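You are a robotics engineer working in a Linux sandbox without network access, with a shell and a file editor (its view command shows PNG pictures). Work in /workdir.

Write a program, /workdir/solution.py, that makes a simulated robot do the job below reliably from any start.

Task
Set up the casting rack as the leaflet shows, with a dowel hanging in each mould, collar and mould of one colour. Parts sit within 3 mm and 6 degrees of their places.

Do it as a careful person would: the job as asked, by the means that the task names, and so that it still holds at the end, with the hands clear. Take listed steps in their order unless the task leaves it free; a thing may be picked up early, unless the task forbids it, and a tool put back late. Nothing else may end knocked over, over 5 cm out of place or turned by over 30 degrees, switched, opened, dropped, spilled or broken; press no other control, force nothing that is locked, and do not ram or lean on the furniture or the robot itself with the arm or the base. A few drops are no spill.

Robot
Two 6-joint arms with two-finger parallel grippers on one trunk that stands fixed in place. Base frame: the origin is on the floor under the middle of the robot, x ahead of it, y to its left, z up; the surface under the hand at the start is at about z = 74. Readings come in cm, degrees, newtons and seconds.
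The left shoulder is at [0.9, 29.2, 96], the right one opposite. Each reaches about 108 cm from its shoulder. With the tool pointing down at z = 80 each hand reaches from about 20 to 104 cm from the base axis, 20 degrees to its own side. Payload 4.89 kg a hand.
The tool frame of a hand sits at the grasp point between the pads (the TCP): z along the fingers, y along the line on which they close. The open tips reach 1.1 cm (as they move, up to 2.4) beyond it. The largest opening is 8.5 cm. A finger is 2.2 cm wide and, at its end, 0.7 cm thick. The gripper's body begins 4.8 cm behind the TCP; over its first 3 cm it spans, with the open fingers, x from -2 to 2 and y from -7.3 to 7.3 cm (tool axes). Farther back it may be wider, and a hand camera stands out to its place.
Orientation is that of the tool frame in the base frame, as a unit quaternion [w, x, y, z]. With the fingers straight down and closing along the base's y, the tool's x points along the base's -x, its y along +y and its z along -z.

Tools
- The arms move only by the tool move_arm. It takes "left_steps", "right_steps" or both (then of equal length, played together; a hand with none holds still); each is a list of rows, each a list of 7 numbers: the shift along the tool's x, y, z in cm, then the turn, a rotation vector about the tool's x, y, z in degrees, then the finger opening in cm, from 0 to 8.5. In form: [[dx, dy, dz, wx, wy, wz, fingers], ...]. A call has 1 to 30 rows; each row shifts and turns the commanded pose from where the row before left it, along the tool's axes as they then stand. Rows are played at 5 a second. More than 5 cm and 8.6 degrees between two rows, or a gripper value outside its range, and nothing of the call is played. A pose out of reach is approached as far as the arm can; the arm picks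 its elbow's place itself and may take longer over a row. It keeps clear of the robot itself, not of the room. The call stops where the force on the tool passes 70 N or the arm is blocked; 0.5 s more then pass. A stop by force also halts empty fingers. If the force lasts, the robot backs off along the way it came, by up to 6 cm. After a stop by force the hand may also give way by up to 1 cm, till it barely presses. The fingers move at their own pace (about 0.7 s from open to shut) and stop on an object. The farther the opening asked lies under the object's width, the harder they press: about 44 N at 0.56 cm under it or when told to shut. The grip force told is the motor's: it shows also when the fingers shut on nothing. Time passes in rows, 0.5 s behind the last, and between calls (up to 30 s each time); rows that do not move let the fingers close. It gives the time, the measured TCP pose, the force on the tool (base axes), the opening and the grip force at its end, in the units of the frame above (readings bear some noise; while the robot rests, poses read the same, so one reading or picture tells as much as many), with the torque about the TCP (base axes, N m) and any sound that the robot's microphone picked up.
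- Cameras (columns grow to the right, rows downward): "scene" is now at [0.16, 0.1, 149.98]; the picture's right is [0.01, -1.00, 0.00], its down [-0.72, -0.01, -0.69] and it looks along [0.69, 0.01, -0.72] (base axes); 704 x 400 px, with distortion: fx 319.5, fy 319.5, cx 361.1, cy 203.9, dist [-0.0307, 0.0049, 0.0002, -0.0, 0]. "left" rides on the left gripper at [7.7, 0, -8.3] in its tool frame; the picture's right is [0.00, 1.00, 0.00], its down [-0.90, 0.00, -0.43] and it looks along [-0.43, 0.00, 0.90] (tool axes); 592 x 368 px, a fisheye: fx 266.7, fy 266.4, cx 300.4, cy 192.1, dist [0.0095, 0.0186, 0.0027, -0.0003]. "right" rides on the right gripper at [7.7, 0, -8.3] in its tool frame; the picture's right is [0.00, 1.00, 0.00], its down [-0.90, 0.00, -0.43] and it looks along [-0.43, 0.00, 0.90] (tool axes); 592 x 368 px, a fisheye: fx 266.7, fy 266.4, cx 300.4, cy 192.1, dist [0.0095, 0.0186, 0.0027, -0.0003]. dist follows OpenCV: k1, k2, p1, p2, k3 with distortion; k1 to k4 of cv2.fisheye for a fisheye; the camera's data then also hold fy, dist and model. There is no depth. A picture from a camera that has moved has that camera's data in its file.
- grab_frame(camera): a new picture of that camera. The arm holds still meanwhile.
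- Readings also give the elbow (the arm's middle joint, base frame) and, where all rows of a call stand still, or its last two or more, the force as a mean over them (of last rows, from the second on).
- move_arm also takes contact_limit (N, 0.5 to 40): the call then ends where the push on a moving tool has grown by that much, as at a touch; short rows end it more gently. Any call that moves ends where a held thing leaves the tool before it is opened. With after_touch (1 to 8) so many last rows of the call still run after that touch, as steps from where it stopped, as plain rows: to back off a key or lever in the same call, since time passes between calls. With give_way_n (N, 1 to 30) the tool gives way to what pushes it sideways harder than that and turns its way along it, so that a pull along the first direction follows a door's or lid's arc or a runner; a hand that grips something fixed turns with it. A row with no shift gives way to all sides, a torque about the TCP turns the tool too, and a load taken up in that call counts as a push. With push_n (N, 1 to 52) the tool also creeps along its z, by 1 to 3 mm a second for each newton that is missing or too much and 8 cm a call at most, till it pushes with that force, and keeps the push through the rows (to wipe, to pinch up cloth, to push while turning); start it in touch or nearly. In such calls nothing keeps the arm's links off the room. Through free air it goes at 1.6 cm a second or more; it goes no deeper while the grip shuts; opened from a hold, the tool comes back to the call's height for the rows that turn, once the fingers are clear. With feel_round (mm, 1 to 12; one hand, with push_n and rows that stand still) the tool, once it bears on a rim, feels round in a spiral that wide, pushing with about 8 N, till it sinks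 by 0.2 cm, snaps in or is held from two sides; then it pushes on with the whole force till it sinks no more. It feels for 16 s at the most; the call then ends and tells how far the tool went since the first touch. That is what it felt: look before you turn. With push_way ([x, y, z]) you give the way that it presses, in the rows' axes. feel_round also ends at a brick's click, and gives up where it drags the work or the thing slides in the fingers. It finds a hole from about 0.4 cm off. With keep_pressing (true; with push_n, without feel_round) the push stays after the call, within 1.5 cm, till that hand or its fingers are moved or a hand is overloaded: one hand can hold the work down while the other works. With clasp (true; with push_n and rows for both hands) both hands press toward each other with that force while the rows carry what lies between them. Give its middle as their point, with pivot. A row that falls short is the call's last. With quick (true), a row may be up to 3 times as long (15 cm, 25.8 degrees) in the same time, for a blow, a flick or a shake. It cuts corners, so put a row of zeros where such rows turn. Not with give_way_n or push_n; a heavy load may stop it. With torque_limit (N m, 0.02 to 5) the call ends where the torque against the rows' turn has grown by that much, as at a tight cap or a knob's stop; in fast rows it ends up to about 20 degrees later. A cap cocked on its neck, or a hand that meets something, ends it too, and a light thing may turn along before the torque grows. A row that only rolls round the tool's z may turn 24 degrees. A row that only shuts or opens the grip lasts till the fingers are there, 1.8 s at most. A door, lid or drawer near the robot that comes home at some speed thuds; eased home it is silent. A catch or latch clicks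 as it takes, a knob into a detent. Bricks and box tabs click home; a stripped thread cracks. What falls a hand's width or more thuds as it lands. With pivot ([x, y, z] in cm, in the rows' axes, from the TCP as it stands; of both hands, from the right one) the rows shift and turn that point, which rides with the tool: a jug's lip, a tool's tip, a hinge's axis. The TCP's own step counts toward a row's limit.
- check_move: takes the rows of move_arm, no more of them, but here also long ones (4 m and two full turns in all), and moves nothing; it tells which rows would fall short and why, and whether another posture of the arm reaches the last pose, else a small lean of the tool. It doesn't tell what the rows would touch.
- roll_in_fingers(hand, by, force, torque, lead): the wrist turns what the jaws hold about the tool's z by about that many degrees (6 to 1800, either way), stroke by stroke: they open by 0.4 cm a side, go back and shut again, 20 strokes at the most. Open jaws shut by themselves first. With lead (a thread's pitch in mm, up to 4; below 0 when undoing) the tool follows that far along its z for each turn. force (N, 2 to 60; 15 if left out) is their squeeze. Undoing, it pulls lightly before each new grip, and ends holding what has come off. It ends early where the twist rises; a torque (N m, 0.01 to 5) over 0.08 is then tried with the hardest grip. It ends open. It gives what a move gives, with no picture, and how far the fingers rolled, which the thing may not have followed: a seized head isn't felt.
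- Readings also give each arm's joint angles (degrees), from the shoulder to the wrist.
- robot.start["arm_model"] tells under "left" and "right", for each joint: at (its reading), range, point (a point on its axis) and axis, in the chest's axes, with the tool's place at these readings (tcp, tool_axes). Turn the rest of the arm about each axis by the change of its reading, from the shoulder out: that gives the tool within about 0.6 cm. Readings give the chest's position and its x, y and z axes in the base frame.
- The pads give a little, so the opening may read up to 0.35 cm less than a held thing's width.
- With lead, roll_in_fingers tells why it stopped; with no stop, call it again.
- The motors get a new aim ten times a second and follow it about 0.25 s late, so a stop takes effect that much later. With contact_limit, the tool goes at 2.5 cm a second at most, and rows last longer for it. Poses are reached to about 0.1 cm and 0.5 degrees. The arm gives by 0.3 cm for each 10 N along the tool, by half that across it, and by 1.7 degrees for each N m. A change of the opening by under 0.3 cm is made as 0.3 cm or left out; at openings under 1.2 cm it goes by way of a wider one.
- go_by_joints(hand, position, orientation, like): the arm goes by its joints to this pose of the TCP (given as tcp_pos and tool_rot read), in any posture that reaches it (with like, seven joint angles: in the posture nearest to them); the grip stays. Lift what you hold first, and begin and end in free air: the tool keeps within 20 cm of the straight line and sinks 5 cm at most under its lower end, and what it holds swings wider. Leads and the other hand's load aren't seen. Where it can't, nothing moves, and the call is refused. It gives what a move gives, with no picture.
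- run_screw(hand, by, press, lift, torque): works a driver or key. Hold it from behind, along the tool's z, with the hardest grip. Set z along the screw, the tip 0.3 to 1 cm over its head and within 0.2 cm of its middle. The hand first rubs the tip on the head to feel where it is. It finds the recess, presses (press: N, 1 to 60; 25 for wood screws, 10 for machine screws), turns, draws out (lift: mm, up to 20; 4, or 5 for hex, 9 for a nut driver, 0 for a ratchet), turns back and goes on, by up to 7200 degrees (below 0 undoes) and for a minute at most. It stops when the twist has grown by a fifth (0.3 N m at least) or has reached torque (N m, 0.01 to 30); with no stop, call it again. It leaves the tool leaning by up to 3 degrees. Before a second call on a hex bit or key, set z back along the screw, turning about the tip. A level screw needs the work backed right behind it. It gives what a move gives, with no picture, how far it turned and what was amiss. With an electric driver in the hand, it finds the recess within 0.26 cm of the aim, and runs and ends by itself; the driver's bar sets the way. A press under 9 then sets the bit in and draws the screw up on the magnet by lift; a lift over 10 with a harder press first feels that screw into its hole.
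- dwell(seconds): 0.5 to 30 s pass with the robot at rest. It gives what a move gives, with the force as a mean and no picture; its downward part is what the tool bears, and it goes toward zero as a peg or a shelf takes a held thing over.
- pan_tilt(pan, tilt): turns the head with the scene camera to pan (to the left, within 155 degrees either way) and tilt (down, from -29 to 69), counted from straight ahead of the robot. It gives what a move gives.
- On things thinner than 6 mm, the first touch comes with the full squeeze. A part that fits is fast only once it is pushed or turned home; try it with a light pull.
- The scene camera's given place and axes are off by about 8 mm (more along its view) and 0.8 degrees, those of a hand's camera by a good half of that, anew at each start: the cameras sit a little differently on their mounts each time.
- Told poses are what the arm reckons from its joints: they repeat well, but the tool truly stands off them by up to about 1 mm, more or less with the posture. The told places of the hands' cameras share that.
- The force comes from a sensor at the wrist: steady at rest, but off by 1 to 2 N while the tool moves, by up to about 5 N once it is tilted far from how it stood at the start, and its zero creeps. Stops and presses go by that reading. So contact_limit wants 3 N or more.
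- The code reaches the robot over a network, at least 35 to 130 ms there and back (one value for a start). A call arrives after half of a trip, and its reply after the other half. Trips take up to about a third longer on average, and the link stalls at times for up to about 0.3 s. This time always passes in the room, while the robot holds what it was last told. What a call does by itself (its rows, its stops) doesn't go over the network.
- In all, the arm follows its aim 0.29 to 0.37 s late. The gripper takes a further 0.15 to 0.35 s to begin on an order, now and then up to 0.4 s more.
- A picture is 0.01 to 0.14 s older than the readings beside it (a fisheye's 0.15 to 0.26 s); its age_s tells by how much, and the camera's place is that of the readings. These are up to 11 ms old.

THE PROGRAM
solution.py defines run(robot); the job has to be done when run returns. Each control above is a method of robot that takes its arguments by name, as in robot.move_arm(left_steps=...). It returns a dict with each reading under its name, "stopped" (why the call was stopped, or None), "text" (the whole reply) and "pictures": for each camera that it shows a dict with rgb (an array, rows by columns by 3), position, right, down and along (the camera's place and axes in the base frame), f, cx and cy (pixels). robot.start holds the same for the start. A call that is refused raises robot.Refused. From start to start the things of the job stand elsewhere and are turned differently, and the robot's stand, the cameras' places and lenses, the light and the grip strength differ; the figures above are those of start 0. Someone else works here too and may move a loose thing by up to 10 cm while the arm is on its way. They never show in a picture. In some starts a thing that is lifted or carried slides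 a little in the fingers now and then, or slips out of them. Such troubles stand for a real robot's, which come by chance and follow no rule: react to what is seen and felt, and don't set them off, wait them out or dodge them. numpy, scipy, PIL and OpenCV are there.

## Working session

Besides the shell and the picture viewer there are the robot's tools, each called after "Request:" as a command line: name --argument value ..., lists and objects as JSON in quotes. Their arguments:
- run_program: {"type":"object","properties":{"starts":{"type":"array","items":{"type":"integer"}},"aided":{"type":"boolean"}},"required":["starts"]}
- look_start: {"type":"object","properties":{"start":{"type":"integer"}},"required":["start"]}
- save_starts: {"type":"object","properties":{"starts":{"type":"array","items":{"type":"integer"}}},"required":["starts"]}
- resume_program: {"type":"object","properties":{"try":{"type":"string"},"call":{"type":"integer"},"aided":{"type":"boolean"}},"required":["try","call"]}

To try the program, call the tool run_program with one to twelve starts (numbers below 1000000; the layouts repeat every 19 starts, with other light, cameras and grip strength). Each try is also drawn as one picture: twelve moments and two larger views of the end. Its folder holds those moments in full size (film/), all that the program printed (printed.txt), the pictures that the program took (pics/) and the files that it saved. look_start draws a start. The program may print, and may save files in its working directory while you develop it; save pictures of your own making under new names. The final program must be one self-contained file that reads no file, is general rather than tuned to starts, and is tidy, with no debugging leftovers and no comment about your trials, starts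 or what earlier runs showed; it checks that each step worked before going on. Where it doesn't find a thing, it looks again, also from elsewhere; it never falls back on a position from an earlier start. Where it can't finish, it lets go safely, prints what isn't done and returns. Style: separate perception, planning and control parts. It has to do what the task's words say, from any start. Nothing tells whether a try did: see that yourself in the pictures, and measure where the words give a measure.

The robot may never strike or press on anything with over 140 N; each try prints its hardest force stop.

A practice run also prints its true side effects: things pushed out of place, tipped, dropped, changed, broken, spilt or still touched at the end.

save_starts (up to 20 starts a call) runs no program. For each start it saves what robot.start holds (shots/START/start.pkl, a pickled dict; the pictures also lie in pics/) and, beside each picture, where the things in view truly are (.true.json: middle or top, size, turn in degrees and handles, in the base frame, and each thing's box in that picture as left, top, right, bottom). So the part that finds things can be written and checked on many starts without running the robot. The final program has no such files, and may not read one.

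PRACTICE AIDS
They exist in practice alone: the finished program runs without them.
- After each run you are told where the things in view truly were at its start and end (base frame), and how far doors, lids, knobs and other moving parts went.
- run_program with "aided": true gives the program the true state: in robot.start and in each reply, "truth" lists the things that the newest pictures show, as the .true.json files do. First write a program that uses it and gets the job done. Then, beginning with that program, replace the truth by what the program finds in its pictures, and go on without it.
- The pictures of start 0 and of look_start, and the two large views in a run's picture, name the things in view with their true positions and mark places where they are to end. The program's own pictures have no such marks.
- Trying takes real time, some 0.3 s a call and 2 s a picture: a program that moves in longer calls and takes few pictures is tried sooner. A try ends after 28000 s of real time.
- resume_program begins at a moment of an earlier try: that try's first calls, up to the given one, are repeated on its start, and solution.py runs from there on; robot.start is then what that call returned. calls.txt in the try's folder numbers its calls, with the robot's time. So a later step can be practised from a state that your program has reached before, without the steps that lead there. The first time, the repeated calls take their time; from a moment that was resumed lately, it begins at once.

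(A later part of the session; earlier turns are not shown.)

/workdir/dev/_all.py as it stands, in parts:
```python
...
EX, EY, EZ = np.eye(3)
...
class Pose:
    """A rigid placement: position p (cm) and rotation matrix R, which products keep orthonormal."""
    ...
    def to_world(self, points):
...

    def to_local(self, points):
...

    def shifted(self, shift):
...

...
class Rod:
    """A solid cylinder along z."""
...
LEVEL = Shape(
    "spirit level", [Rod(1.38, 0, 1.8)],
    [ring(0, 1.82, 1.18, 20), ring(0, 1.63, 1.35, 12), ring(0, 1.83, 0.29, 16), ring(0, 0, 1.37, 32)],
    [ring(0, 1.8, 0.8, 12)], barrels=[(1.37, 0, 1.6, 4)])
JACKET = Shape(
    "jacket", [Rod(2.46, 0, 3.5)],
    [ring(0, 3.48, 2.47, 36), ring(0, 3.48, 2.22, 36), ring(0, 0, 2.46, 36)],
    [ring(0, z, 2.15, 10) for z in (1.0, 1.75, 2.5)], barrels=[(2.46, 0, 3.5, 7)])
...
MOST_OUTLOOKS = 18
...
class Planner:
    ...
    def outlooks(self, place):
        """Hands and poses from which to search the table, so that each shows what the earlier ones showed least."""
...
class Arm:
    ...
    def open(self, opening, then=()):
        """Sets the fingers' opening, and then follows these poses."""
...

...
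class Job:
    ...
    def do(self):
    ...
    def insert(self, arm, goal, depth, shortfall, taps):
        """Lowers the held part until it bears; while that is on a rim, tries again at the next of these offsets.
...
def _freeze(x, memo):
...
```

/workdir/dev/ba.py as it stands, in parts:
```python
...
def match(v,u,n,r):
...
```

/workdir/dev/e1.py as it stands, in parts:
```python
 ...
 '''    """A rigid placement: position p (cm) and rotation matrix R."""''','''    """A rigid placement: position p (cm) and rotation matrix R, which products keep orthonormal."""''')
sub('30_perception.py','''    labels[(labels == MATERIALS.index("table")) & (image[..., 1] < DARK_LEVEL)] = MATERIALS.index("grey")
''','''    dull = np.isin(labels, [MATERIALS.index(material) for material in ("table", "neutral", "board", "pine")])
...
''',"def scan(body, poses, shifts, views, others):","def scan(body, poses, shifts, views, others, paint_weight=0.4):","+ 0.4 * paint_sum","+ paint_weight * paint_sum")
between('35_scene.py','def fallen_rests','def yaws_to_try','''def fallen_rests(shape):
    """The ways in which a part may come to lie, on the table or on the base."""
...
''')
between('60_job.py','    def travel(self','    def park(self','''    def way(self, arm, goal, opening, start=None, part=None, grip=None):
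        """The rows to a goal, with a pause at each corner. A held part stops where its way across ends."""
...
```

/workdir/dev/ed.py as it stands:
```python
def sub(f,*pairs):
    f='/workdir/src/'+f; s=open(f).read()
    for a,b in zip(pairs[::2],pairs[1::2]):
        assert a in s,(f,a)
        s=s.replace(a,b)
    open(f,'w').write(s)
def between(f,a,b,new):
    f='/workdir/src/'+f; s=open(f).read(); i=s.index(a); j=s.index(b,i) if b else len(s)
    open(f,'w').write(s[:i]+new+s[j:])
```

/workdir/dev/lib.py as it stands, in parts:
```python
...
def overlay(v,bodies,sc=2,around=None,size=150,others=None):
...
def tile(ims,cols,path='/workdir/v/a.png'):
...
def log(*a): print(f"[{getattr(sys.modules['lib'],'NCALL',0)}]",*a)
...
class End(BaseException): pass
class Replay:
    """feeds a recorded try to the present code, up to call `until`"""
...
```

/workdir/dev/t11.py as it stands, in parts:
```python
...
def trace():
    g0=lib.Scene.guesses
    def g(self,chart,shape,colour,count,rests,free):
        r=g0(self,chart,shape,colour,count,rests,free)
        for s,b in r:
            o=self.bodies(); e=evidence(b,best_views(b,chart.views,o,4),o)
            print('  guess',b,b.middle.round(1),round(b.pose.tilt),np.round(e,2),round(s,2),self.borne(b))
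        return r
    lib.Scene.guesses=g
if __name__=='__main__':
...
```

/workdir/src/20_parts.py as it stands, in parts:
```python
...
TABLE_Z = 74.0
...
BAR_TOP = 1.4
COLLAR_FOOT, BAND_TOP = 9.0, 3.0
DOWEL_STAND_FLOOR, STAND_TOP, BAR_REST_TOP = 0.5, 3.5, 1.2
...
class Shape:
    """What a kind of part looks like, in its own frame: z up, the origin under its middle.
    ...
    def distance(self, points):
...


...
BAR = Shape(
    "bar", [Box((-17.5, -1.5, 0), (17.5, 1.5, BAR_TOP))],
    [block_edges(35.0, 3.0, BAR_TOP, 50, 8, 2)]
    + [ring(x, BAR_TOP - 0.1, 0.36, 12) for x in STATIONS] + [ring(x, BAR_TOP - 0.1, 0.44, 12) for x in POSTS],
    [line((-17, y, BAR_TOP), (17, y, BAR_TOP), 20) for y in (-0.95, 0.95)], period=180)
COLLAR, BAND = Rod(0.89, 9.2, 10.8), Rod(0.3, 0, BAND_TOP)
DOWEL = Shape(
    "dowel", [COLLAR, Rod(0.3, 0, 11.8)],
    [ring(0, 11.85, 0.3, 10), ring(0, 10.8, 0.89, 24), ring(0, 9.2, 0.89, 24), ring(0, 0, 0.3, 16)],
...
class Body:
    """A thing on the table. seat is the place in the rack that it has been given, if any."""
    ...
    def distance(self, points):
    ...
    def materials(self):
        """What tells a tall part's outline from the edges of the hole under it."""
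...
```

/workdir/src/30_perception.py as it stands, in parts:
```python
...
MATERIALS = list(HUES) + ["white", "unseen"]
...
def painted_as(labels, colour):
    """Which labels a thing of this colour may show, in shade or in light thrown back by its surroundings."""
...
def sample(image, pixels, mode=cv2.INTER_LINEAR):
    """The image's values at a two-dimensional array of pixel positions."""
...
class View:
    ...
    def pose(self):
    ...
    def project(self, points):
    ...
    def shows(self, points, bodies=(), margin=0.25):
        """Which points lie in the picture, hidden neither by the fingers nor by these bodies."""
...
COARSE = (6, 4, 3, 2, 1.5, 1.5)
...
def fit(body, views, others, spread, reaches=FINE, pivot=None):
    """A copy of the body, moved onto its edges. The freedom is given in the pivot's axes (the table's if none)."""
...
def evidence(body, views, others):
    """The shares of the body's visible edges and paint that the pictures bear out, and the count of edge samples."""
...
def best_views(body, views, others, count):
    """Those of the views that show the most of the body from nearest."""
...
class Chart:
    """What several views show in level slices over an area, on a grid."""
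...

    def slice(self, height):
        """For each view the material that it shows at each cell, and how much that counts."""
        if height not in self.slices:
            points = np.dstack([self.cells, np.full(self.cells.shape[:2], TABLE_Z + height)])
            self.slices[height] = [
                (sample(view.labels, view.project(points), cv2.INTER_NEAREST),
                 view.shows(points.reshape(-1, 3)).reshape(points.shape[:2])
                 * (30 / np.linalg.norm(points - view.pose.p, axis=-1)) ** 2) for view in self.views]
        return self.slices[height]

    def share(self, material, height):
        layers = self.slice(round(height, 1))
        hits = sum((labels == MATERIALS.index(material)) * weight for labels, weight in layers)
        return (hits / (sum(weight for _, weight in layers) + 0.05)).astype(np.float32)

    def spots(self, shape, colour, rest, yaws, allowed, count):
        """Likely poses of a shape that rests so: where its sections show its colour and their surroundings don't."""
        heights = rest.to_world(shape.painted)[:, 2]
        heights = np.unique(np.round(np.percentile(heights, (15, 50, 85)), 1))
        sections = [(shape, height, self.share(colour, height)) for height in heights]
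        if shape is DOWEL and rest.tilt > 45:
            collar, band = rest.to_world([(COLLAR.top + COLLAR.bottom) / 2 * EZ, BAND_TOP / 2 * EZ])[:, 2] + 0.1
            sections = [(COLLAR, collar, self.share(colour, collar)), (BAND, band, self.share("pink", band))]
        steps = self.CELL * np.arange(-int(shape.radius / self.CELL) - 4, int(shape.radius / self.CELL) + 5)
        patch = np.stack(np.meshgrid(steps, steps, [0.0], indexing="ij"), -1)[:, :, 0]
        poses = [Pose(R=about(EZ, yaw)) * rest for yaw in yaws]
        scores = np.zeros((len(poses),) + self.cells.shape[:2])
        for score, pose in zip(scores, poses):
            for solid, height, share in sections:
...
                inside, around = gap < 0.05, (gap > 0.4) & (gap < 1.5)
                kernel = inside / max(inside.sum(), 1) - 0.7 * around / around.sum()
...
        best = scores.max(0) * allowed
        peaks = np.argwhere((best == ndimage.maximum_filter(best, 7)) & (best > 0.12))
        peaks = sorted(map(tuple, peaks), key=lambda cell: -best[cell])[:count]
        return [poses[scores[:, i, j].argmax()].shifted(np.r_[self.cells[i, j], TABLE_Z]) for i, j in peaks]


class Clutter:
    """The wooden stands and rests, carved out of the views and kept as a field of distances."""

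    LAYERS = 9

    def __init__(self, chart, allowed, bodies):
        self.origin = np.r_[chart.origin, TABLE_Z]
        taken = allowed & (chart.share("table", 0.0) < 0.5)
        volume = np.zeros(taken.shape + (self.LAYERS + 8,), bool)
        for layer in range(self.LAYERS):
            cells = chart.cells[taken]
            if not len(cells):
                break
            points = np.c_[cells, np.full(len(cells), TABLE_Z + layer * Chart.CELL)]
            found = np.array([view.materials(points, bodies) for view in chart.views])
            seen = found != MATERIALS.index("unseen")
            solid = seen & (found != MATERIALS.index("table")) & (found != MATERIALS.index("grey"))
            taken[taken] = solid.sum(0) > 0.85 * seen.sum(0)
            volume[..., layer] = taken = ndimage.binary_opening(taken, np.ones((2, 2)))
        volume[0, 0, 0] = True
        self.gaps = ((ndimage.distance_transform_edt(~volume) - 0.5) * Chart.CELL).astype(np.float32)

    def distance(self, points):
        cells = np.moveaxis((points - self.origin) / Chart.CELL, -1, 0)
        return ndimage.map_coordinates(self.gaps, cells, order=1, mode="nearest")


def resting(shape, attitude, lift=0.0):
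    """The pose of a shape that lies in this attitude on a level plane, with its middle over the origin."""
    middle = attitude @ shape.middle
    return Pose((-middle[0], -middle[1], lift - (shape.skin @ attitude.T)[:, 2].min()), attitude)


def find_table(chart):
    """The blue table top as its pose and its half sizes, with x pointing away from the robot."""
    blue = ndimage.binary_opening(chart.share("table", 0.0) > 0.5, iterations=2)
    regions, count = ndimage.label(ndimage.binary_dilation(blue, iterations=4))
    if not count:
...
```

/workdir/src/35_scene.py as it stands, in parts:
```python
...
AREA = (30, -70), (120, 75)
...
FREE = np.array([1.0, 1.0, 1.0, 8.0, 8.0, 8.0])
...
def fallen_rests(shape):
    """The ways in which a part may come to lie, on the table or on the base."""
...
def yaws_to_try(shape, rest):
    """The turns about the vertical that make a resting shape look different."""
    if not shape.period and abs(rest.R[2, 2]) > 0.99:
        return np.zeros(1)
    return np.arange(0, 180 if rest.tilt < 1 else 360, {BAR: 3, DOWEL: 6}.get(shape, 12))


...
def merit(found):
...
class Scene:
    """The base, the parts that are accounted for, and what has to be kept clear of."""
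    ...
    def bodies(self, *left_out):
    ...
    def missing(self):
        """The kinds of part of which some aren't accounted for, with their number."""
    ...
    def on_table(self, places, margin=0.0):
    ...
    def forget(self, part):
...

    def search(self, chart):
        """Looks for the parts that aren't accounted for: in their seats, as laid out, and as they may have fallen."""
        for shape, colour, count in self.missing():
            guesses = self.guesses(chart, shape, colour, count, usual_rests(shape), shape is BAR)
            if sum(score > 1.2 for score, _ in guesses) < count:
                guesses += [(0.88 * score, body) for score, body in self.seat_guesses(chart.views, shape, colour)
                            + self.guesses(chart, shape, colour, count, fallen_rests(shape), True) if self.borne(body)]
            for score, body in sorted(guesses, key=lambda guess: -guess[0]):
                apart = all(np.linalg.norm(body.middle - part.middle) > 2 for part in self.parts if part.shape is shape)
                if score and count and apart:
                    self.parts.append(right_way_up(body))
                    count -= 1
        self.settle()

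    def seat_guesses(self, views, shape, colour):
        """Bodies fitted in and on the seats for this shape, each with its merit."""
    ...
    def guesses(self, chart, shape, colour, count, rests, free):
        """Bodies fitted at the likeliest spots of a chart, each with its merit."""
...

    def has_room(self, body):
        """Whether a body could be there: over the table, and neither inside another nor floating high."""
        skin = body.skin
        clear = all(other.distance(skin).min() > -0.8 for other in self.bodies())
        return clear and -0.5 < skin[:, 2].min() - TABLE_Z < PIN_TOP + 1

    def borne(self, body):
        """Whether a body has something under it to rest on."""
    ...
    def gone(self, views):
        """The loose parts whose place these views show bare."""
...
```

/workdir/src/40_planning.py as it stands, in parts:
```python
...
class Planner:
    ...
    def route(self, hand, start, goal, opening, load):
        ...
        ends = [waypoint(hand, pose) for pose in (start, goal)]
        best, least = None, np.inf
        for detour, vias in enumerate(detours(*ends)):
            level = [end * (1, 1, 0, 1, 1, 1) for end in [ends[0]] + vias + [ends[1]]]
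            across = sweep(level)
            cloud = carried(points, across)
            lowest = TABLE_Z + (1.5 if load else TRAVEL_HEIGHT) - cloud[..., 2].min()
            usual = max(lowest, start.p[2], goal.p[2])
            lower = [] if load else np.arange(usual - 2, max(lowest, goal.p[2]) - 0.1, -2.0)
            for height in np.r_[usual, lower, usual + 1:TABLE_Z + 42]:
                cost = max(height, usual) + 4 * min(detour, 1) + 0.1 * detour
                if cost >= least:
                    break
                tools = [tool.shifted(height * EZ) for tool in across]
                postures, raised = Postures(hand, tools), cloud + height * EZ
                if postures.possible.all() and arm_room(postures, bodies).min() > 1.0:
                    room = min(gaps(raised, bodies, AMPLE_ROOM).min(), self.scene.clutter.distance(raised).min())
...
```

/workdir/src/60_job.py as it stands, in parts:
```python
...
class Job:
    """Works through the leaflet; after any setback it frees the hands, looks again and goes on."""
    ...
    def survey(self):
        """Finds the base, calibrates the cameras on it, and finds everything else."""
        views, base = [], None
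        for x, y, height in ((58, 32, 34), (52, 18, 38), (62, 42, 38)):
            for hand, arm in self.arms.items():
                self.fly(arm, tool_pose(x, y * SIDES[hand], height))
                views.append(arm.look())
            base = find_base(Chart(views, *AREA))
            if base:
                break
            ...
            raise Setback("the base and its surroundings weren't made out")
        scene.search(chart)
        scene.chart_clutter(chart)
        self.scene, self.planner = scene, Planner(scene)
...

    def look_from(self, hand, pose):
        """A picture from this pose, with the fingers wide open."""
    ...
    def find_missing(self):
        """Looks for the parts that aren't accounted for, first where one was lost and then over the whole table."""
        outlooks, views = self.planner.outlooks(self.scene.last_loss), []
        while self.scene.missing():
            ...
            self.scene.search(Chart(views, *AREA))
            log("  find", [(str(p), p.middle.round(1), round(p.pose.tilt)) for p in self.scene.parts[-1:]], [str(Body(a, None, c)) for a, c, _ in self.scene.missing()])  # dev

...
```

```bash
cd /workdir; python3 - <<'E'
import sys; sys.path.insert(0,'dev')
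from ed import *
sub('40_planning.py','''np.arange(usual - 2, max(lowest, goal.p[2]) - 0.1, -2.0)''','''np.r_[np.arange(usual - 2, lowest, -2.0), lowest]''')
f='20_parts.py'
sub(f,'''COLLAR, BAND = Rod(0.89, 9.2, 10.8), Rod(0.3, 0, BAND_TOP)
DOWEL = Shape(
    "dowel", [COLLAR, Rod(0.3, 0, 11.8)],''','''DOWEL = Shape(
    "dowel", [Rod(0.89, 9.2, 10.8), Rod(0.3, 0, 11.8)],''','''COLLAR_FOOT, BAND_TOP = 9.0, 3.0''','''COLLAR_FOOT, COLLAR_MIDDLE, BAND_TOP = 9.0, 10.0, 3.0''')
f='30_perception.py'
sub(f,'''        sections = [(shape, height, self.share(colour, height)) for height in heights]
        if shape is DOWEL and rest.tilt > 45:
            collar, band = rest.to_world([(COLLAR.top + COLLAR.bottom) / 2 * EZ, BAND_TOP / 2 * EZ])[:, 2] + 0.1
            sections = [(COLLAR, collar, self.share(colour, collar)), (BAND, band, self.share("pink", band))]
        steps = self.CELL * np.arange(-int(shape.radius / self.CELL) - 4, int(shape.radius / self.CELL) + 5)
        patch = np.stack(np.meshgrid(steps, steps, [0.0], indexing="ij"), -1)[:, :, 0]
''','''        patch = self.patch(shape.radius + 2)
        shares = [self.share(colour, height) for height in heights]
''','''            for solid, height, share in sections:
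                gap = solid.distance(pose.to_local(patch + (height - 0.1) * EZ))
                inside, around = gap < 0.05, (gap > 0.4) & (gap < 1.5)
                kernel = inside / max(inside.sum(), 1) - 0.7 * around / around.sum()
                score += cv2.filter2D(share, -1, kernel.astype(np.float32)) / len(sections)
''','''            for height, share in zip(heights, shares):
                score += standing_out(share, shape.distance(pose.to_local(patch + (height - 0.1) * EZ))) / len(heights)
''','''        peaks = np.argwhere((best == ndimage.maximum_filter(best, 7)) & (best > 0.12))
        peaks = sorted(map(tuple, peaks), key=lambda cell: -best[cell])[:count]
        return [poses[scores[:, i, j].argmax()].shifted(np.r_[self.cells[i, j], TABLE_Z]) for i, j in peaks]
''','''        return [poses[scores[:, i, j].argmax()].shifted(np.r_[self.cells[i, j], TABLE_Z])
                for i, j in peaks(best, count)]

    def knobs(self, colour, radius, heights, allowed, count):
        """Likely places, at any of these heights, of a small thing of this colour."""
        gap = np.linalg.norm(self.patch(radius + 2), axis=-1) - radius
        scores = np.array([standing_out(self.share(colour, height), gap) * allowed for height in heights])
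        return [np.r_[self.cells[i, j], TABLE_Z + heights[k]] for k, i, j in peaks(scores, count)]

    def patch(self, radius):
        """The cells round the origin, as far as this radius."""
        steps = self.CELL * np.arange(-int(radius / self.CELL), int(radius / self.CELL) + 1)
        return np.stack(np.meshgrid(steps, steps, [0.0], indexing="ij"), -1)[:, :, 0]


def standing_out(share, gap):
    """At each cell, how much more of a material shows in a section than round it; gap is the distance from that."""
    inside, around = gap < 0.05, (gap > 0.4) & (gap < 1.5)
    return cv2.filter2D(share, -1, (inside / max(inside.sum(), 1) - 0.7 * around / around.sum()).astype(np.float32))


def peaks(scores, count):
    """The indices of the highest summits."""
    found = np.argwhere((scores == ndimage.maximum_filter(scores, 7)) & (scores > 0.12))
    return sorted(map(tuple, found), key=lambda cell: -scores[cell])[:count]


def dowels_from(collar, colour, views, others, count):
    """Dowels with their collar at this place, pointing in the ways that best suit the wood and the red band."""
    ranks = np.arange(6000) + 0.5
    tilts, yaws = np.arccos(1 - 2 * ranks / len(ranks)), np.pi * (1 + 5 ** 0.5) * ranks
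    attitudes = Rotation.from_euler("ZY", np.c_[yaws, tilts]).as_matrix()
    heights = np.arange(0.3, COLLAR_FOOT, 0.6)
    points = collar + attitudes[:, None, :, 2] * (heights - COLLAR_MIDDLE)[:, None]
    scores = np.where(points[:, 0, 2] > TABLE_Z - 0.3, 0.0, -np.inf)
    for view in views:
        found = view.materials(points.reshape(-1, 3), others).reshape(len(attitudes), -1)
        scores += np.where(heights < BAND_TOP, 3 * painted_as(found, "pink"), painted_as(found, "pine")).sum(1)
    for _ in range(count):
        attitude = attitudes[scores.argmax()]
        yield Body(DOWEL, Pose(collar - COLLAR_MIDDLE * attitude[:, 2], attitude), colour)
        scores[attitudes[:, :, 2] @ attitude[:, 2] > 0.97] = -np.inf
''')
f='35_scene.py'
sub(f,'''{BAR: 3, DOWEL: 6}.get(shape, 12))''','''3 if shape is BAR else 12)''',
'''                guesses += [(0.88 * score, body) for score, body in self.seat_guesses(chart.views, shape, colour)
                            + self.guesses(chart, shape, colour, count, fallen_rests(shape), True) if self.borne(body)]
''','''                fallen = (self.dowel_guesses(chart, colour) if shape is DOWEL
                          else self.guesses(chart, shape, colour, count, fallen_rests(shape), True))
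                guesses += [(0.88 * score, body) for score, body in self.seat_guesses(chart.views, shape, colour) + fallen
                            if self.borne(body)]
''','''    def has_room(self''','''    def dowel_guesses(self, chart, colour):
        """Dowels fitted wherever a collar shows, however they lie or lean, each with its merit."""
        others, found = self.bodies(), []
        for collar in chart.knobs(colour, 0.8, np.arange(0.9, 15, 0.6), self.on_table(chart.cells, -1.0), 3):
            views = best_views(Body(DOWEL, Pose(collar - COLLAR_MIDDLE * EZ)), chart.views, others, 6)
            for body in dowels_from(collar, colour, views, others, 2):
                near = best_views(body, chart.views, others, 4)
                body = fit(body, near, others, FREE, COARSE)
                if self.has_room(body):
                    found.append((merit(evidence(body, near, others)), body))
        return found

    def has_room(self''')
E
python3 - <<'E'
s=open('/workdir/dev/t11.py').read()
s=s.replace('''    g0=lib.Scene.guesses
    def g(self,chart,shape,colour,count,rests,free):
        r=g0(self,chart,shape,colour,count,rests,free)
''','''  for nm in ('guesses','dowel_guesses','seat_guesses'):
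    def g(self,chart,*a,g0=getattr(lib.Scene,nm),nm=nm):
        r=g0(self,chart,*a)
''').replace("best_views(b,chart.views,o,4)","best_views(b,getattr(chart,'views',chart),o,4)").replace("print('  guess',b","if s or os.environ.get('ALL'): print('  ',nm,b").replace("lib.Scene.guesses=g","setattr(lib.Scene,nm,g)")
open('/workdir/dev/t11.py','w').write(s)
E
python3 dev/t11.py runs/015_start27 runs/015_start27/state0.gz 'purple dowel' 11 13 15 18 20 22;  python3 dev/t11.py runs/014_start27 runs/015_start27/state0.gz 'purple dowel' 11 13 15; rm -f v/a.png; ALL=1 python3 dev/t11.py runs/016_start27 runs/015_start27/state0.gz 'purple dowel' 12 14 16
```

```text
   guesses purple dowel [ 84.2 -21.   80.4] 1 [  0.52   0.3  213.  ] 0.0 TrueTraceback (most recent call last):
  File "/workdir/dev/t11.py", line 21, in <module>
    sc.search(Chart(vs,*AREA)); p=sc.parts[-1]; print(p,p.middle.round(2),p.pose.tilt,sc.missing(),time.time()-t)
    ~~~~~~~~~^^^^^^^^^^^^^^^^^
  File "/workdir/dev/_all.py", line 1039, in search
    fallen = (self.dowel_guesses(chart, colour) if shape is DOWEL
              ~~~~~~~~~~~~~~~~~~^^^^^^^^^^^^^^^
  File "/workdir/dev/t11.py", line 11, in g
    r=g0(self,chart,*a)
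  File "/workdir/dev/_all.py", line 1088, in dowel_guesses
    for body in dowels_from(collar, colour, views, others, 2):
                ~~~~~~~~~~~^^^^^^^^^^^^^^^^^^^^^^^^^^^^^^^^^^
  File "/workdir/dev/_all.py", line 830, in dowels_from
    found = view.materials(points.reshape(-1, 3), others).reshape(len(attitudes), -1)
            ~~~~~~~~~~~~~~^^^^^^^^^^^^^^^^^^^^^^^^^^^^^^^
  File "/workdir/dev/_all.py", line 545, in materials
    found = sample(self.labels, self.project(points)[None], cv2.INTER_NEAREST)[0]
            ~~~~~~^^^^^^^^^^^^^^^^^^^^^^^^^^^^^^^^^^^^^^^^^^^^^^^^^^^^^^^^^^^^
  File "/workdir/dev/_all.py", line 460, in sample
    return cv2.remap(image, pixels.astype(np.float32), None, mode, borderMode=cv2.BORDER_REPLICATE)
           ~~~~~~~~~^^^^^^^^^^^^^^^^^^^^^^^^^^^^^^^^^^^^^^^^^^^^^^^^^^^^^^^^^^^^^^^^^^^^^^^^^^^^^^^
cv2.error: OpenCV(4.12.0) /io/opencv/modules/imgproc/src/imgwarp.cpp:1713: error: (-215:Assertion failed) dst.cols < SHRT_MAX && dst.rows < SHRT_MAX && src.cols < SHRT_MAX && src.rows < SHRT_MAX in function 'remap'

Traceback (most recent call last):
  File "/workdir/dev/t11.py", line 21, in <module>
    sc.search(Chart(vs,*AREA)); p=sc.parts[-1]; print(p,p.middle.round(2),p.pose.tilt,sc.missing(),time.time()-t)
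    ~~~~~~~~~^^^^^^^^^^^^^^^^^
  File "/workdir/dev/_all.py", line 1039, in search
    fallen = (self.dowel_guesses(chart, colour) if shape is DOWEL
              ~~~~~~~~~~~~~~~~~~^^^^^^^^^^^^^^^
  File "/workdir/dev/t11.py", line 11, in g
    r=g0(self,chart,*a)
  File "/workdir/dev/_all.py", line 1088, in dowel_guesses
    for body in dowels_from(collar, colour, views, others, 2):
                ~~~~~~~~~~~^^^^^^^^^^^^^^^^^^^^^^^^^^^^^^^^^^
  File "/workdir/dev/_all.py", line 830, in dowels_from
    found = view.materials(points.reshape(-1, 3), others).reshape(len(attitudes), -1)
            ~~~~~~~~~~~~~~^^^^^^^^^^^^^^^^^^^^^^^^^^^^^^^
  File "/workdir/dev/_all.py", line 545, in materials
    found = sample(self.labels, self.project(points)[None], cv2.INTER_NEAREST)[0]
            ~~~~~~^^^^^^^^^^^^^^^^^^^^^^^^^^^^^^^^^^^^^^^^^^^^^^^^^^^^^^^^^^^^
  File "/workdir/dev/_all.py", line 460, in sample
    return cv2.remap(image, pixels.astype(np.float32), None, mode, borderMode=cv2.BORDER_REPLICATE)
           ~~~~~~~~~^^^^^^^^^^^^^^^^^^^^^^^^^^^^^^^^^^^^^^^^^^^^^^^^^^^^^^^^^^^^^^^^^^^^^^^^^^^^^^^
cv2.error: OpenCV(4.12.0) /io/opencv/modules/imgproc/src/imgwarp.cpp:1713: error: (-215:Assertion failed) dst.cols < SHRT_MAX && dst.rows < SHRT_MAX && src.cols < SHRT_MAX && src.rows < SHRT_MAX in function 'remap'

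Traceback (most recent call last):
  File "/workdir/dev/t11.py", line 21, in <module>
    sc.search(Chart(vs,*AREA)); p=sc.parts[-1]; print(p,p.middle.round(2),p.pose.tilt,sc.missing(),time.time()-t)
    ~~~~~~~~~^^^^^^^^^^^^^^^^^
  File "/workdir/dev/_all.py", line 1039, in search
    fallen = (self.dowel_guesses(chart, colour) if shape is DOWEL
              ~~~~~~~~~~~~~~~~~~^^^^^^^^^^^^^^^
  File "/workdir/dev/t11.py", line 11, in g
    r=g0(self,chart,*a)
  File "/workdir/dev/_all.py", line 1088, in dowel_guesses
    for body in dowels_from(collar, colour, views, others, 2):
                ~~~~~~~~~~~^^^^^^^^^^^^^^^^^^^^^^^^^^^^^^^^^^
  File "/workdir/dev/_all.py", line 830, in dowels_from
    found = view.materials(points.reshape(-1, 3), others).reshape(len(attitudes), -1)
            ~~~~~~~~~~~~~~^^^^^^^^^^^^^^^^^^^^^^^^^^^^^^^
  File "/workdir/dev/_all.py", line 545, in materials
    found = sample(self.labels, self.project(points)[None], cv2.INTER_NEAREST)[0]
            ~~~~~~^^^^^^^^^^^^^^^^^^^^^^^^^^^^^^^^^^^^^^^^^^^^^^^^^^^^^^^^^^^^
  File "/workdir/dev/_all.py", line 460, in sample
    return cv2.remap(image, pixels.astype(np.float32), None, mode, borderMode=cv2.BORDER_REPLICATE)
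           ~~~~~~~~~^^^^^^^^^^^^^^^^^^^^^^^^^^^^^^^^^^^^^^^^^^^^^^^^^^^^^^^^^^^^^^^^^^^^^^^^^^^^^^^
cv2.error: OpenCV(4.12.0) /io/opencv/modules/imgproc/src/imgwarp.cpp:1713: error: (-215:Assertion failed) dst.cols < SHRT_MAX && dst.rows < SHRT_MAX && src.cols < SHRT_MAX && src.rows < SHRT_MAX in function 'remap'
```

View /workdir/v/a.png

```text
The path /workdir/v/a.png does not exist. Please provide a valid path.
```

```bash
cd /workdir; python3 - <<'E'
import sys; sys.path.insert(0,'dev')
from ed import *
sub('30_perception.py','''        found = sample(self.labels, self.project(points)[None], cv2.INTER_NEAREST)[0]
        return np.where(self.shows(points, bodies, 0.1), found, MATERIALS.index("unseen"))''','''        columns, rows = self.project(points).round().clip(0, self.size - 1).astype(int).T
        return np.where(self.shows(points, bodies, 0.1), self.labels[rows, columns], MATERIALS.index("unseen"))''')
E
python3 dev/t11.py runs/015_start27 runs/015_start27/state0.gz 'purple dowel' 11 13 15 18 20 22 2>&1 | tail;  python3 dev/t11.py runs/014_start27 runs/015_start27/state0.gz 'purple dowel' 11 13 15 2>&1 | tail; rm -f v/a.png; ALL=1 python3 dev/t11.py runs/016_start27 runs/015_start27/state0.gz 'purple dowel' 12 14 16 2>&1 | tail -22
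```

```text
bar [75.27  2.08 85.4 ] 0.0 [(<lib.Shape object at 0x7f3102072580>, 'purple', 1)] 13.674083948135376
   dowel_guesses purple dowel [72.  15.4 78.2] 85 [ 0.56  0.5  37.  ] 0.81 True
purple dowel [71.97 15.4  78.2 ] 85.23670814945321 [] 6.983977556228638
   guesses purple dowel [ 84.2 -21.   80.4] 1 [  0.52   0.3  213.  ] 0.0 True
   dowel_guesses purple dowel [ 84.2 -20.8  77. ] 61 [  0.77   0.91 280.  ] 1.22 True
   dowel_guesses purple dowel [ 86.8 -27.7  78.3] 81 [  0.49   0.91 257.  ] 0.0 True
   dowel_guesses purple dowel [78.1 10.6 77.5] 68 [  0.4   0.5 130. ] 0.0 True
   dowel_guesses purple dowel [77.8 10.6 77.9] 77 [  0.36   0.5  120.  ] 0.0 True
   dowel_guesses purple dowel [78.   8.4 77.8] 61 [  0.42   0.83 131.  ] 0.0 True
   dowel_guesses purple dowel [78.1  7.8 79. ] 74 [  0.42   0.96 155.  ] 0.0 True
   seat_guesses purple dowel [74.3 12.1 82.6] 7 [ 0.55  0.03 30.  ] 0.0 True
   seat_guesses purple dowel [74.  12.1 87.5] 1 [0.22 0.5  6.  ] 0.0 True
   seat_guesses purple dowel [74.8 12.2 92. ] 0 [0.44 0.5  6.  ] 0.0 True
   seat_guesses purple dowel [74.1  5.7 82.9] 8 [4.9e-01 3.0e-02 5.3e+01] 0.0 True
   seat_guesses purple dowel [74.8  5.4 87.5] 2 [ 0.31  0.5  10.  ] 0.0 True
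   seat_guesses purple dowel [74.8  5.4 92. ] 1 [ 0.38  0.5  10.  ] 0.0 True
   seat_guesses purple dowel [75.3 -0.7 83. ] 6 [3.50e-01 1.00e-02 1.08e+02] 0.0 True
   seat_guesses purple dowel [75.2 -1.1 87.1] 3 [ 0.43  0.06 35.  ] 0.0 True
   seat_guesses purple dowel [74.9 -1.1 91.9] 5 [ 0.4  0.5 23. ] 0.0 True
   seat_guesses purple dowel [76.  -8.5 83. ] 4 [3.70e-01 1.00e-02 1.26e+02] 0.0 True
   seat_guesses purple dowel [75.7 -7.7 87.1] 2 [3.8e-01 2.0e-02 7.1e+01] 0.0 True
   seat_guesses purple dowel [75.7 -8.3 92.5] 5 [ 0.51  0.5  53.  ] 0.0 True
purple dowel [ 84.22 -20.76  77.04] 60.52233496204813 [] 7.047227621078491
```

View /workdir/v/a.png

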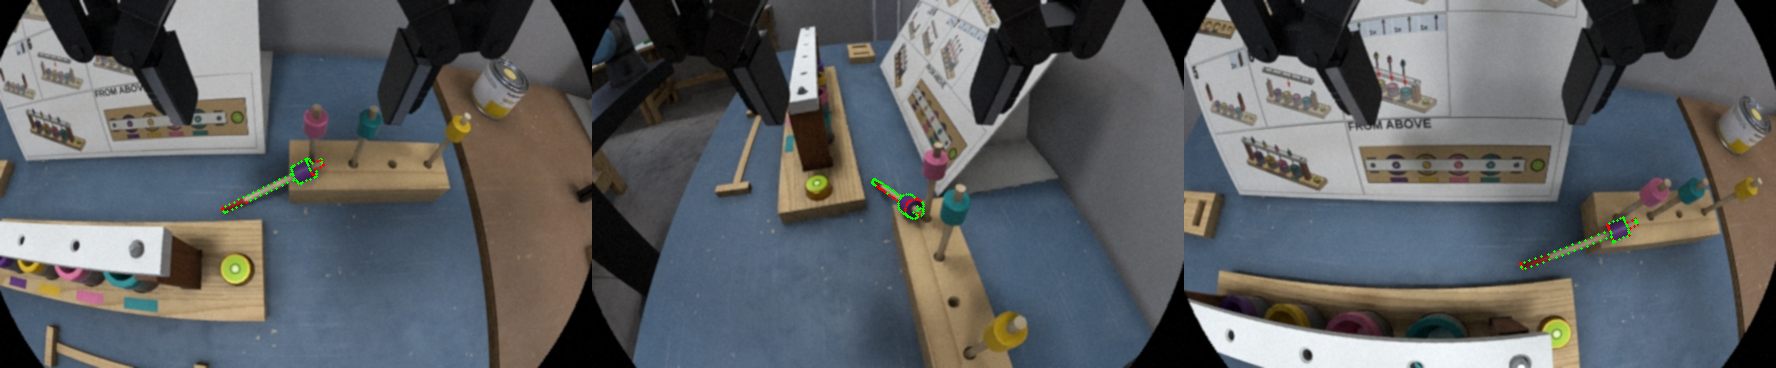

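```bash
cd /workdir; python3 - <<'E'
import sys; sys.path.insert(0,'dev')
from ed import *
f='30_perception.py'
between(f,'    def slice(self, height):','    def share(self','''    def slice(self, height):
        """For each view the material that it shows at each cell, and how much that counts."""
        points = np.dstack([self.cells, np.full(self.cells.shape[:2], TABLE_Z + height)])
        layers = self.slices.setdefault(height, [])
        for view in self.views[len(layers):]:
            found = view.materials(points.reshape(-1, 3)).reshape(points.shape[:2])
            nearness = (30 / np.linalg.norm(points - view.pose.p, axis=-1)) ** 2
            layers.append((found, (found != MATERIALS.index("unseen")) * nearness))
        return layers

''')
sub(f,'''def dowels_from(collar, colour, views, others, count):''','''def dowels_from(collar, colour, views, count):''','''ranks = np.arange(6000) + 0.5''','''ranks = np.arange(4000) + 0.5''','''view.materials(points.reshape(-1, 3), others).reshape(len(attitudes), -1)''','''view.materials(points.reshape(-1, 3)).reshape(len(attitudes), -1)''','np.arange(0.3, COLLAR_FOOT, 0.6)','np.arange(0.5, COLLAR_FOOT, 1.0)')
f='35_scene.py'
sub(f,'''self.on_table(chart.cells, -1.0), 3):
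            views = best_views(Body(DOWEL, Pose(collar - COLLAR_MIDDLE * EZ)), chart.views, others, 6)
            for body in dowels_from(collar, colour, views, others, 2):
''','''self.on_table(chart.cells, -1.0), 14):
            views = [view for view in chart.views if view.shows(collar[None], others)[0]]
            for body in dowels_from(collar, colour, views, 2) if views else ():
''','''    def search(self, chart):
        """Looks for the parts that aren't accounted for: in their seats, as laid out, and as they may have fallen."""
''','''    def search(self, chart, least):
        """Looks for the parts that aren't accounted for: as laid out, in their seats, and as they may have fallen.

        Finds of less than the least merit are passed over.
        """
''','''            if sum(score > 1.2 for score, _ in guesses) < count:
''','''            guesses = [(score + 0.15, body) for score, body in guesses]
            if sum(score > 1.35 for score, _ in guesses) < count:
''','''                guesses += [(0.88 * score, body) for score, body in self.seat_guesses(chart.views, shape, colour) + fallen
                            if self.borne(body)]
''','''                fallen += self.seat_guesses(chart.views, shape, colour)
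                guesses += [(score, body) for score, body in fallen if self.borne(body)]
''','''                if score and count and apart:
''','''                if score > least and count and apart:
                    log("   merit", body, round(score, 2))  # dev
''')
f='60_job.py'
between(f,'        outlooks, views = self.planner.outlooks','            log("  find"','''        outlooks, chart = self.planner.outlooks(self.scene.last_loss), Chart([], *AREA)
        for least in np.linspace(1.1, 0.85, MOST_OUTLOOKS // 3):
            if not self.scene.missing():
                break
            views = [self.look_from(*outlook) for outlook in itertools.islice(outlooks, 3)]
            for part in self.scene.gone(views):
                self.scene.forget(part)
            chart.views += views
            self.scene.search(chart, least)
''')
sub(f,'scene.search(chart)\n        scene.chart_clutter','scene.search(chart, 1.05)\n        scene.chart_clutter')
E
sed -i 's/sc.search(Chart(vs,\*AREA))/sc.search(Chart(vs,*AREA),1.0)/' dev/t11.py
python3 dev/t11.py runs/015_start27 runs/015_start27/state0.gz 'purple dowel' 11 13 15 18 20 22 2>&1 | tail;  python3 dev/t11.py runs/014_start27 runs/015_start27/state0.gz 'purple dowel' 11 13 15 2>&1 | tail; python3 dev/t11.py runs/016_start27 runs/015_start27/state0.gz 'purple dowel' 12 14 16 2>&1 | tail -22
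cat > dev/t13.py <<'E'
# survey merits
from lib import *
import lib
for d in sys.argv[1:]:
    out=[]; lib.log=lambda *a: out.append(f'{a[1]}:{a[2]}'.replace(' ','_')) if 'merit' in a[0] else None
    job=Job(Replay(d,27)); t=time.time(); job.survey(); print(d,sorted(out,key=lambda s:s.split(':')[1])[:5],job.scene.missing(),round(time.time()-t))
E
for d in runs/01[0123]_start*; do python3 dev/t13.py $d & done 2>&1 | sort; nproc
```

```text
bar [75.27  2.08 85.4 ] 0.0 [(<lib.Shape object at 0x7f624836e580>, 'purple', 1)] 10.269726991653442
   dowel_guesses purple dowel [73.4  2.6 80. ] 70 [ 0.56  0.61 74.  ] 0.87 True
bar [75.27  2.08 85.4 ] 0.0 [(<lib.Shape object at 0x7f3cdcd6e580>, 'purple', 1)] 4.8203089237213135
   dowel_guesses purple dowel [ 84.2 -20.8  77. ] 61 [  0.77   0.91 281.  ] 1.22 True
[0]    merit purple dowel 1.22
purple dowel [ 84.22 -20.77  77.04] 60.53341092685587 [] 6.015536785125732
runs/010_start5 ['jacket:1.27', 'jacket:1.38', 'spirit_level:1.39', 'upright:1.45', 'jacket:1.45'] [] 103
runs/011_start1 ['spirit_level:1.31', 'upright:1.37', 'purple_mould:1.39', 'jacket:1.48', 'purple_dowel:1.49'] [] 98
runs/012_start21 ['upright:1.4', 'jacket:1.41', 'spirit_level:1.42', 'upright:1.44', 'jacket:1.44'] [] 85
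runs/012_start22 ['upright:1.3', 'spirit_level:1.32', 'jacket:1.33', 'jacket:1.44', 'upright:1.46'] [] 114
runs/012_start23 ['jacket:1.44', 'spirit_level:1.45', 'pink_dowel:1.47', 'teal_mould:1.48', 'purple_dowel:1.49'] [] 84
runs/013_start25 ['jacket:1.28', 'jacket:1.29', 'jacket:1.33', 'upright:1.36', 'spirit_level:1.43'] [(<lib.Shape object at 0x7ff09e2d7c50>, 'grey', 1)] 103
runs/013_start26 ['upright:1.4', 'spirit_level:1.42', 'upright:1.47', 'purple_dowel:1.47', 'jacket:1.49'] [] 84
runs/013_start27 ['teal_mould:1.26', 'jacket:1.33', 'upright:1.4', 'upright:1.41', 'jacket:1.44'] [] 111
runs/013_start28 ['spirit_level:1.3', 'jacket:1.37', 'jacket:1.37', 'upright:1.38', 'jacket:1.38'] [] 97
2
```

```bash
cd /workdir; cat > dev/t14.py <<'E'
from t11 import *
d='runs/013_start25'; trace()
charts=[]; s0=lib.Scene.search
def s(self,chart,least): charts.append(chart); s0(self,chart,least)
lib.Scene.search=s; lib.log=lambda *a:None
job=Job(Replay(d,27)); job.survey()
b=Body(JACKET,Pose((float(sys.argv[1]),float(sys.argv[2]),74)),'grey'); o=job.scene.bodies()
vs=best_views(b,charts[0].views,o,6)
tile([overlay(v,[b],sc=4,others=o,around=b.middle,size=110) for v in vs],3)
E
rm -f v/a.png; ALL=1 python3 dev/t14.py 92 31 | grep jacket; grep -o "mould jacket middle [^;]*" runs/013_start25/*.txt | head; ls runs/013_start25/pics | head -5
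```

```text
   guesses jacket [71.  33.6 75.8] 0 [  0.62   1.   416.  ] 1.18 True
   guesses jacket [60.8 44.9 75.8] 0 [  0.64   0.99 240.  ] 1.13 True
   guesses jacket [92.  30.5 75.8] 0 [  0.5   1.  362. ] 0.0 True
   guesses jacket [50.3 26.9 75.8] 0 [  0.66   0.97 258.  ] 1.14 True
   guesses jacket [65.1 -3.  75.8] 0 [3.00e-01 4.30e-01 4.03e+02] 0.0 True
   guesses jacket [48.2  5.5 75.8] 0 [2.10e-01 9.70e-01 3.98e+02] 0.0 True
   guesses jacket [65.2 -3.6 76.7] 89 [2.90e-01 4.60e-01 3.38e+02] 0.0 True
   guesses jacket [61.1 44.1 78. ] 85 [  0.45   0.99 152.  ] 0.0 False
   guesses jacket [90.8 30.9 79.4] 95 [  0.43   0.66 301.  ] 0.0 False
   guesses jacket [50.8 27.5 78.8] 90 [  0.45   0.99 179.  ] 0.0 False
   guesses jacket [70.6 33.9 78.8] 86 [  0.44   0.64 294.  ] 0.0 False
   guesses jacket [66.2 -3.7 78.5] 90 [  0.33   0.43 310.  ] 0.0 False
   guesses jacket [50.7  6.2 78.7] 89 [  0.44   0.87 372.  ] 0.0 False
   guesses jacket [91.5 30.5 76. ] 9 [  0.56   0.95 364.  ] 1.04 True
   guesses jacket [70.4 33.6 77.4] 4 [  0.44   0.9  416.  ] 0.0 False
   guesses jacket [60.8 45.  75.3] 1 [  0.61   0.99 242.  ] 1.12 True
   guesses jacket [50.4 27.  77.8] 13 [  0.51   0.99 211.  ] 0.0 False
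   guesses jacket [49.7  5.5 78.2] 6 [2.70e-01 8.90e-01 3.79e+02] 0.0 False
   guesses jacket [65.2 -2.8 77.3] 3 [3.1e-01 4.0e-01 4.0e+02] 0.0 False
   seat_guesses jacket [75.3 14.2 77.1] 5 [  0.43   0.   334.  ] 0.0 True
   seat_guesses jacket [75.2 14.2 77.6] 2 [  0.46   0.   339.  ] 0.0 True
   seat_guesses jacket [75.3 14.2 78.1] 4 [  0.52   0.   411.  ] 0.0 True
   seat_guesses jacket [75.9  7.7 77.1] 3 [  0.5   0.  332. ] 0.0 True
   seat_guesses jacket [75.8  7.7 77.4] 1 [  0.49   0.   336.  ] 0.0 True
   seat_guesses jacket [75.8  7.6 77.8] 5 [  0.52   0.   390.  ] 0.0 True
   seat_guesses jacket [76.6  0.8 77.2] 5 [  0.55   0.   324.  ] 0.0 True
   seat_guesses jacket [76.5  0.8 77.6] 7 [  0.57   0.   332.  ] 0.0 True
   seat_guesses jacket [76.3  0.8 77.9] 2 [  0.61   0.   381.  ] 0.0 True
   seat_guesses jacket [76.9 -5.9 77.1] 6 [  0.57   0.   334.  ] 0.0 True
   seat_guesses jacket [77.1 -5.8 77.3] 4 [  0.54   0.   336.  ] 0.0 True
   seat_guesses jacket [77.  -5.9 77.8] 5 [  0.6   0.  386. ] 0.0 True
000_left.json
000_left.png
000_right.json
000_right.png
000_scene.json
```

View /workdir/v/a.png

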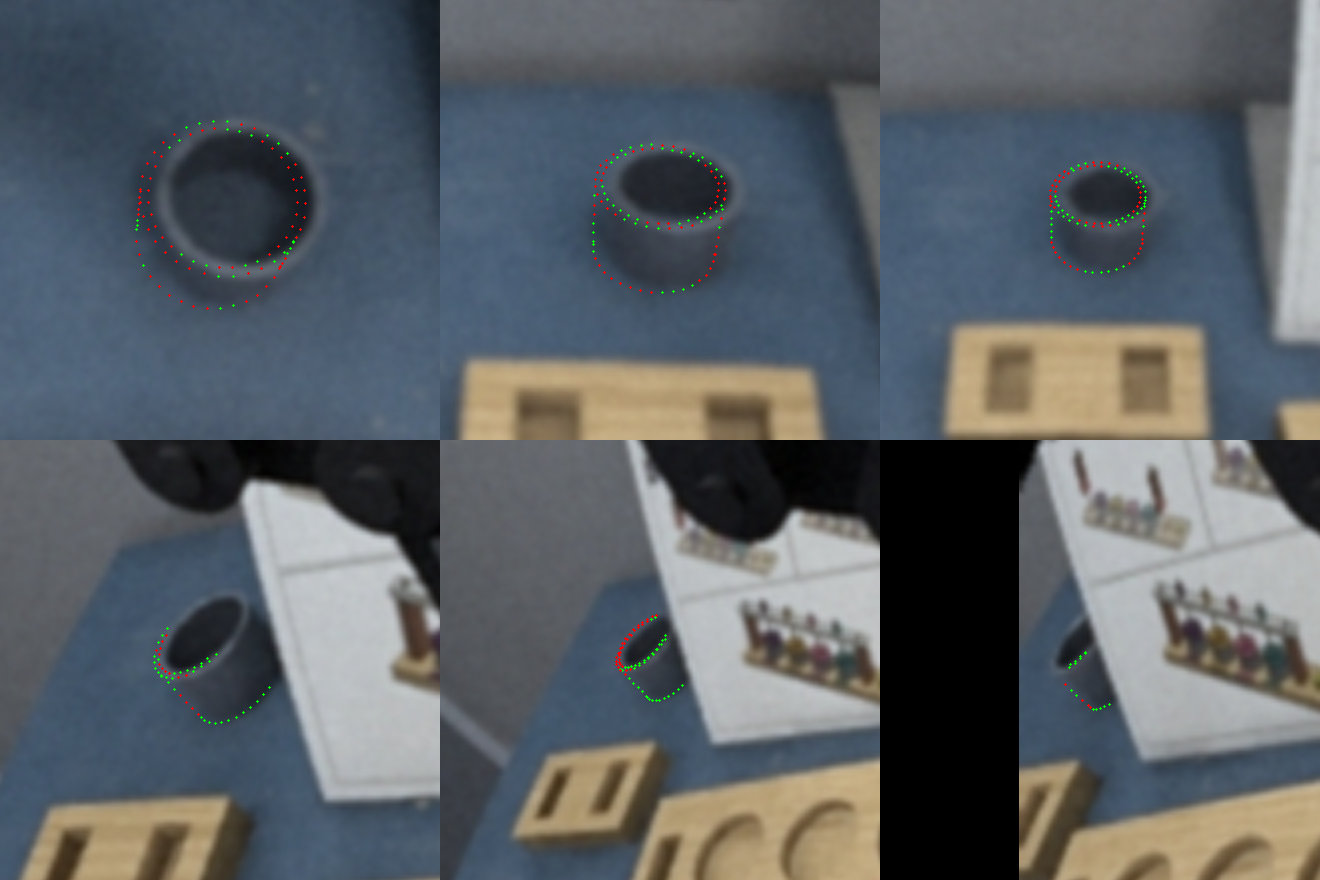

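```bash
cd /workdir; cat > dev/t15.py <<'E'
import re,glob,collections,sys
for d in sorted(glob.glob('runs/01[0-3]_start*'))+sys.argv[1:]:
    m=collections.defaultdict(list); cur=None
    for l in open(d+'/printed.txt'):
        a=re.match(r'\[\d+\] (?:\w+ )?(level|jacket|mould|upright|bar|dowel) .*(left|right)',l)
        if a: cur=a.group(1)[:3]+a.group(2)[0].upper()
        a=re.match(r'\[\d+\] +(seen|held|verify).* e(\d\.\d+)',l)
        if a and cur: m[cur].append(float(a.group(2)))
    print(d[5:],' '.join(f'{k}:{min(v):.2f}' for k,v in m.items()))
E
python3 dev/t15.py
```

```text
010_start5 levR:0.69 jacL:0.56 mouL:0.76 mouR:0.80 uprL:0.76 barL:0.94 dowR:0.79
011_start1 levR:0.72 jacL:0.81 mouR:0.75 mouL:0.83 uprL:0.84 barL:0.95 dowR:0.71
012_start21 levR:0.69 jacL:0.78 mouL:0.80 mouR:0.81 uprL:0.80 barR:0.94 dowR:0.75
012_start22 levR:0.69 jacL:0.79 mouL:0.86 mouR:0.81 uprL:0.81 barR:0.87 dowR:0.60 barL:0.50
012_start23 levR:0.77 jacL:0.80 mouL:0.85 mouR:0.76 uprL:0.83 barR:0.89 dowR:0.76
013_start25 levR:0.69 jacR:0.80 jacL:0.63 mouR:0.81 mouL:0.79 uprR:0.91 uprL:0.76 barL:0.85 dowR:0.79
013_start26 
013_start27 levR:0.78 jacL:0.74 mouR:0.81 uprL:0.81 barL:0.94 dowR:0.82
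013_start28 levR:0.69 jacL:0.74 mouR:0.72 uprL:0.81 barL:0.97 dowR:0.76
```

```bash
cd /workdir; cat > dev/c1.py <<'E'
# collect (view, body, others) of every sighting in recorded tries -> /tmp/sight_RUN.pkl
from lib import *
import lib
d=sys.argv[1]; R=Replay(d); out=[]; lib.log=lambda *a:None
s0=lib.Scene.sighting
def s(self,body,view,reach=1.0):
    r=s0(self,body,view,reach)
    if body.shape in (JACKET,LEVEL): out.append((R.n,view.camera.error.p,view.camera.error.R,view.camera.table_rgb,view.opening,lib._freeze([r or body]+[self.bodies(body)],{})))
    if R.n>95: raise End()
    return r
lib.Scene.sighting=s
try: Job(R).do()
except (End,GiveUp): pass
pickle.dump(out,open('/tmp/sight_'+d.split('/')[1]+'.pkl','wb')); print(d,len(out),R.n)
E
ls /tmp/src_*; for d in runs/011_start1 runs/012_start21 runs/013_start25 runs/013_start27 runs/013_start28 runs/010_start5; do SRC=/tmp/src_015 python3 dev/c1.py $d; done 2>&1 | tail -20
```

```text
/tmp/src_011:
00_head.py
10_geometry.py
20_parts.py
30_perception.py
35_scene.py
40_planning.py
50_control.py
60_job.py

/tmp/src_012:
00_head.py
10_geometry.py
20_parts.py
30_perception.py
35_scene.py
40_planning.py
50_control.py
60_job.py

/tmp/src_015:
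00_head.py
10_geometry.py
20_parts.py
30_perception.py
35_scene.py
40_planning.py
50_control.py
60_job.py
runs/011_start1 18 97
Looking again: the jacket isn't where it was.
runs/012_start21 18 97
runs/013_start25 16 97
runs/013_start27 17 98
runs/013_start28 17 97
Looking again: the left arm was stopped on its way.
replay diverged at 71 move_arm grab_frame
runs/010_start5 12 70
```

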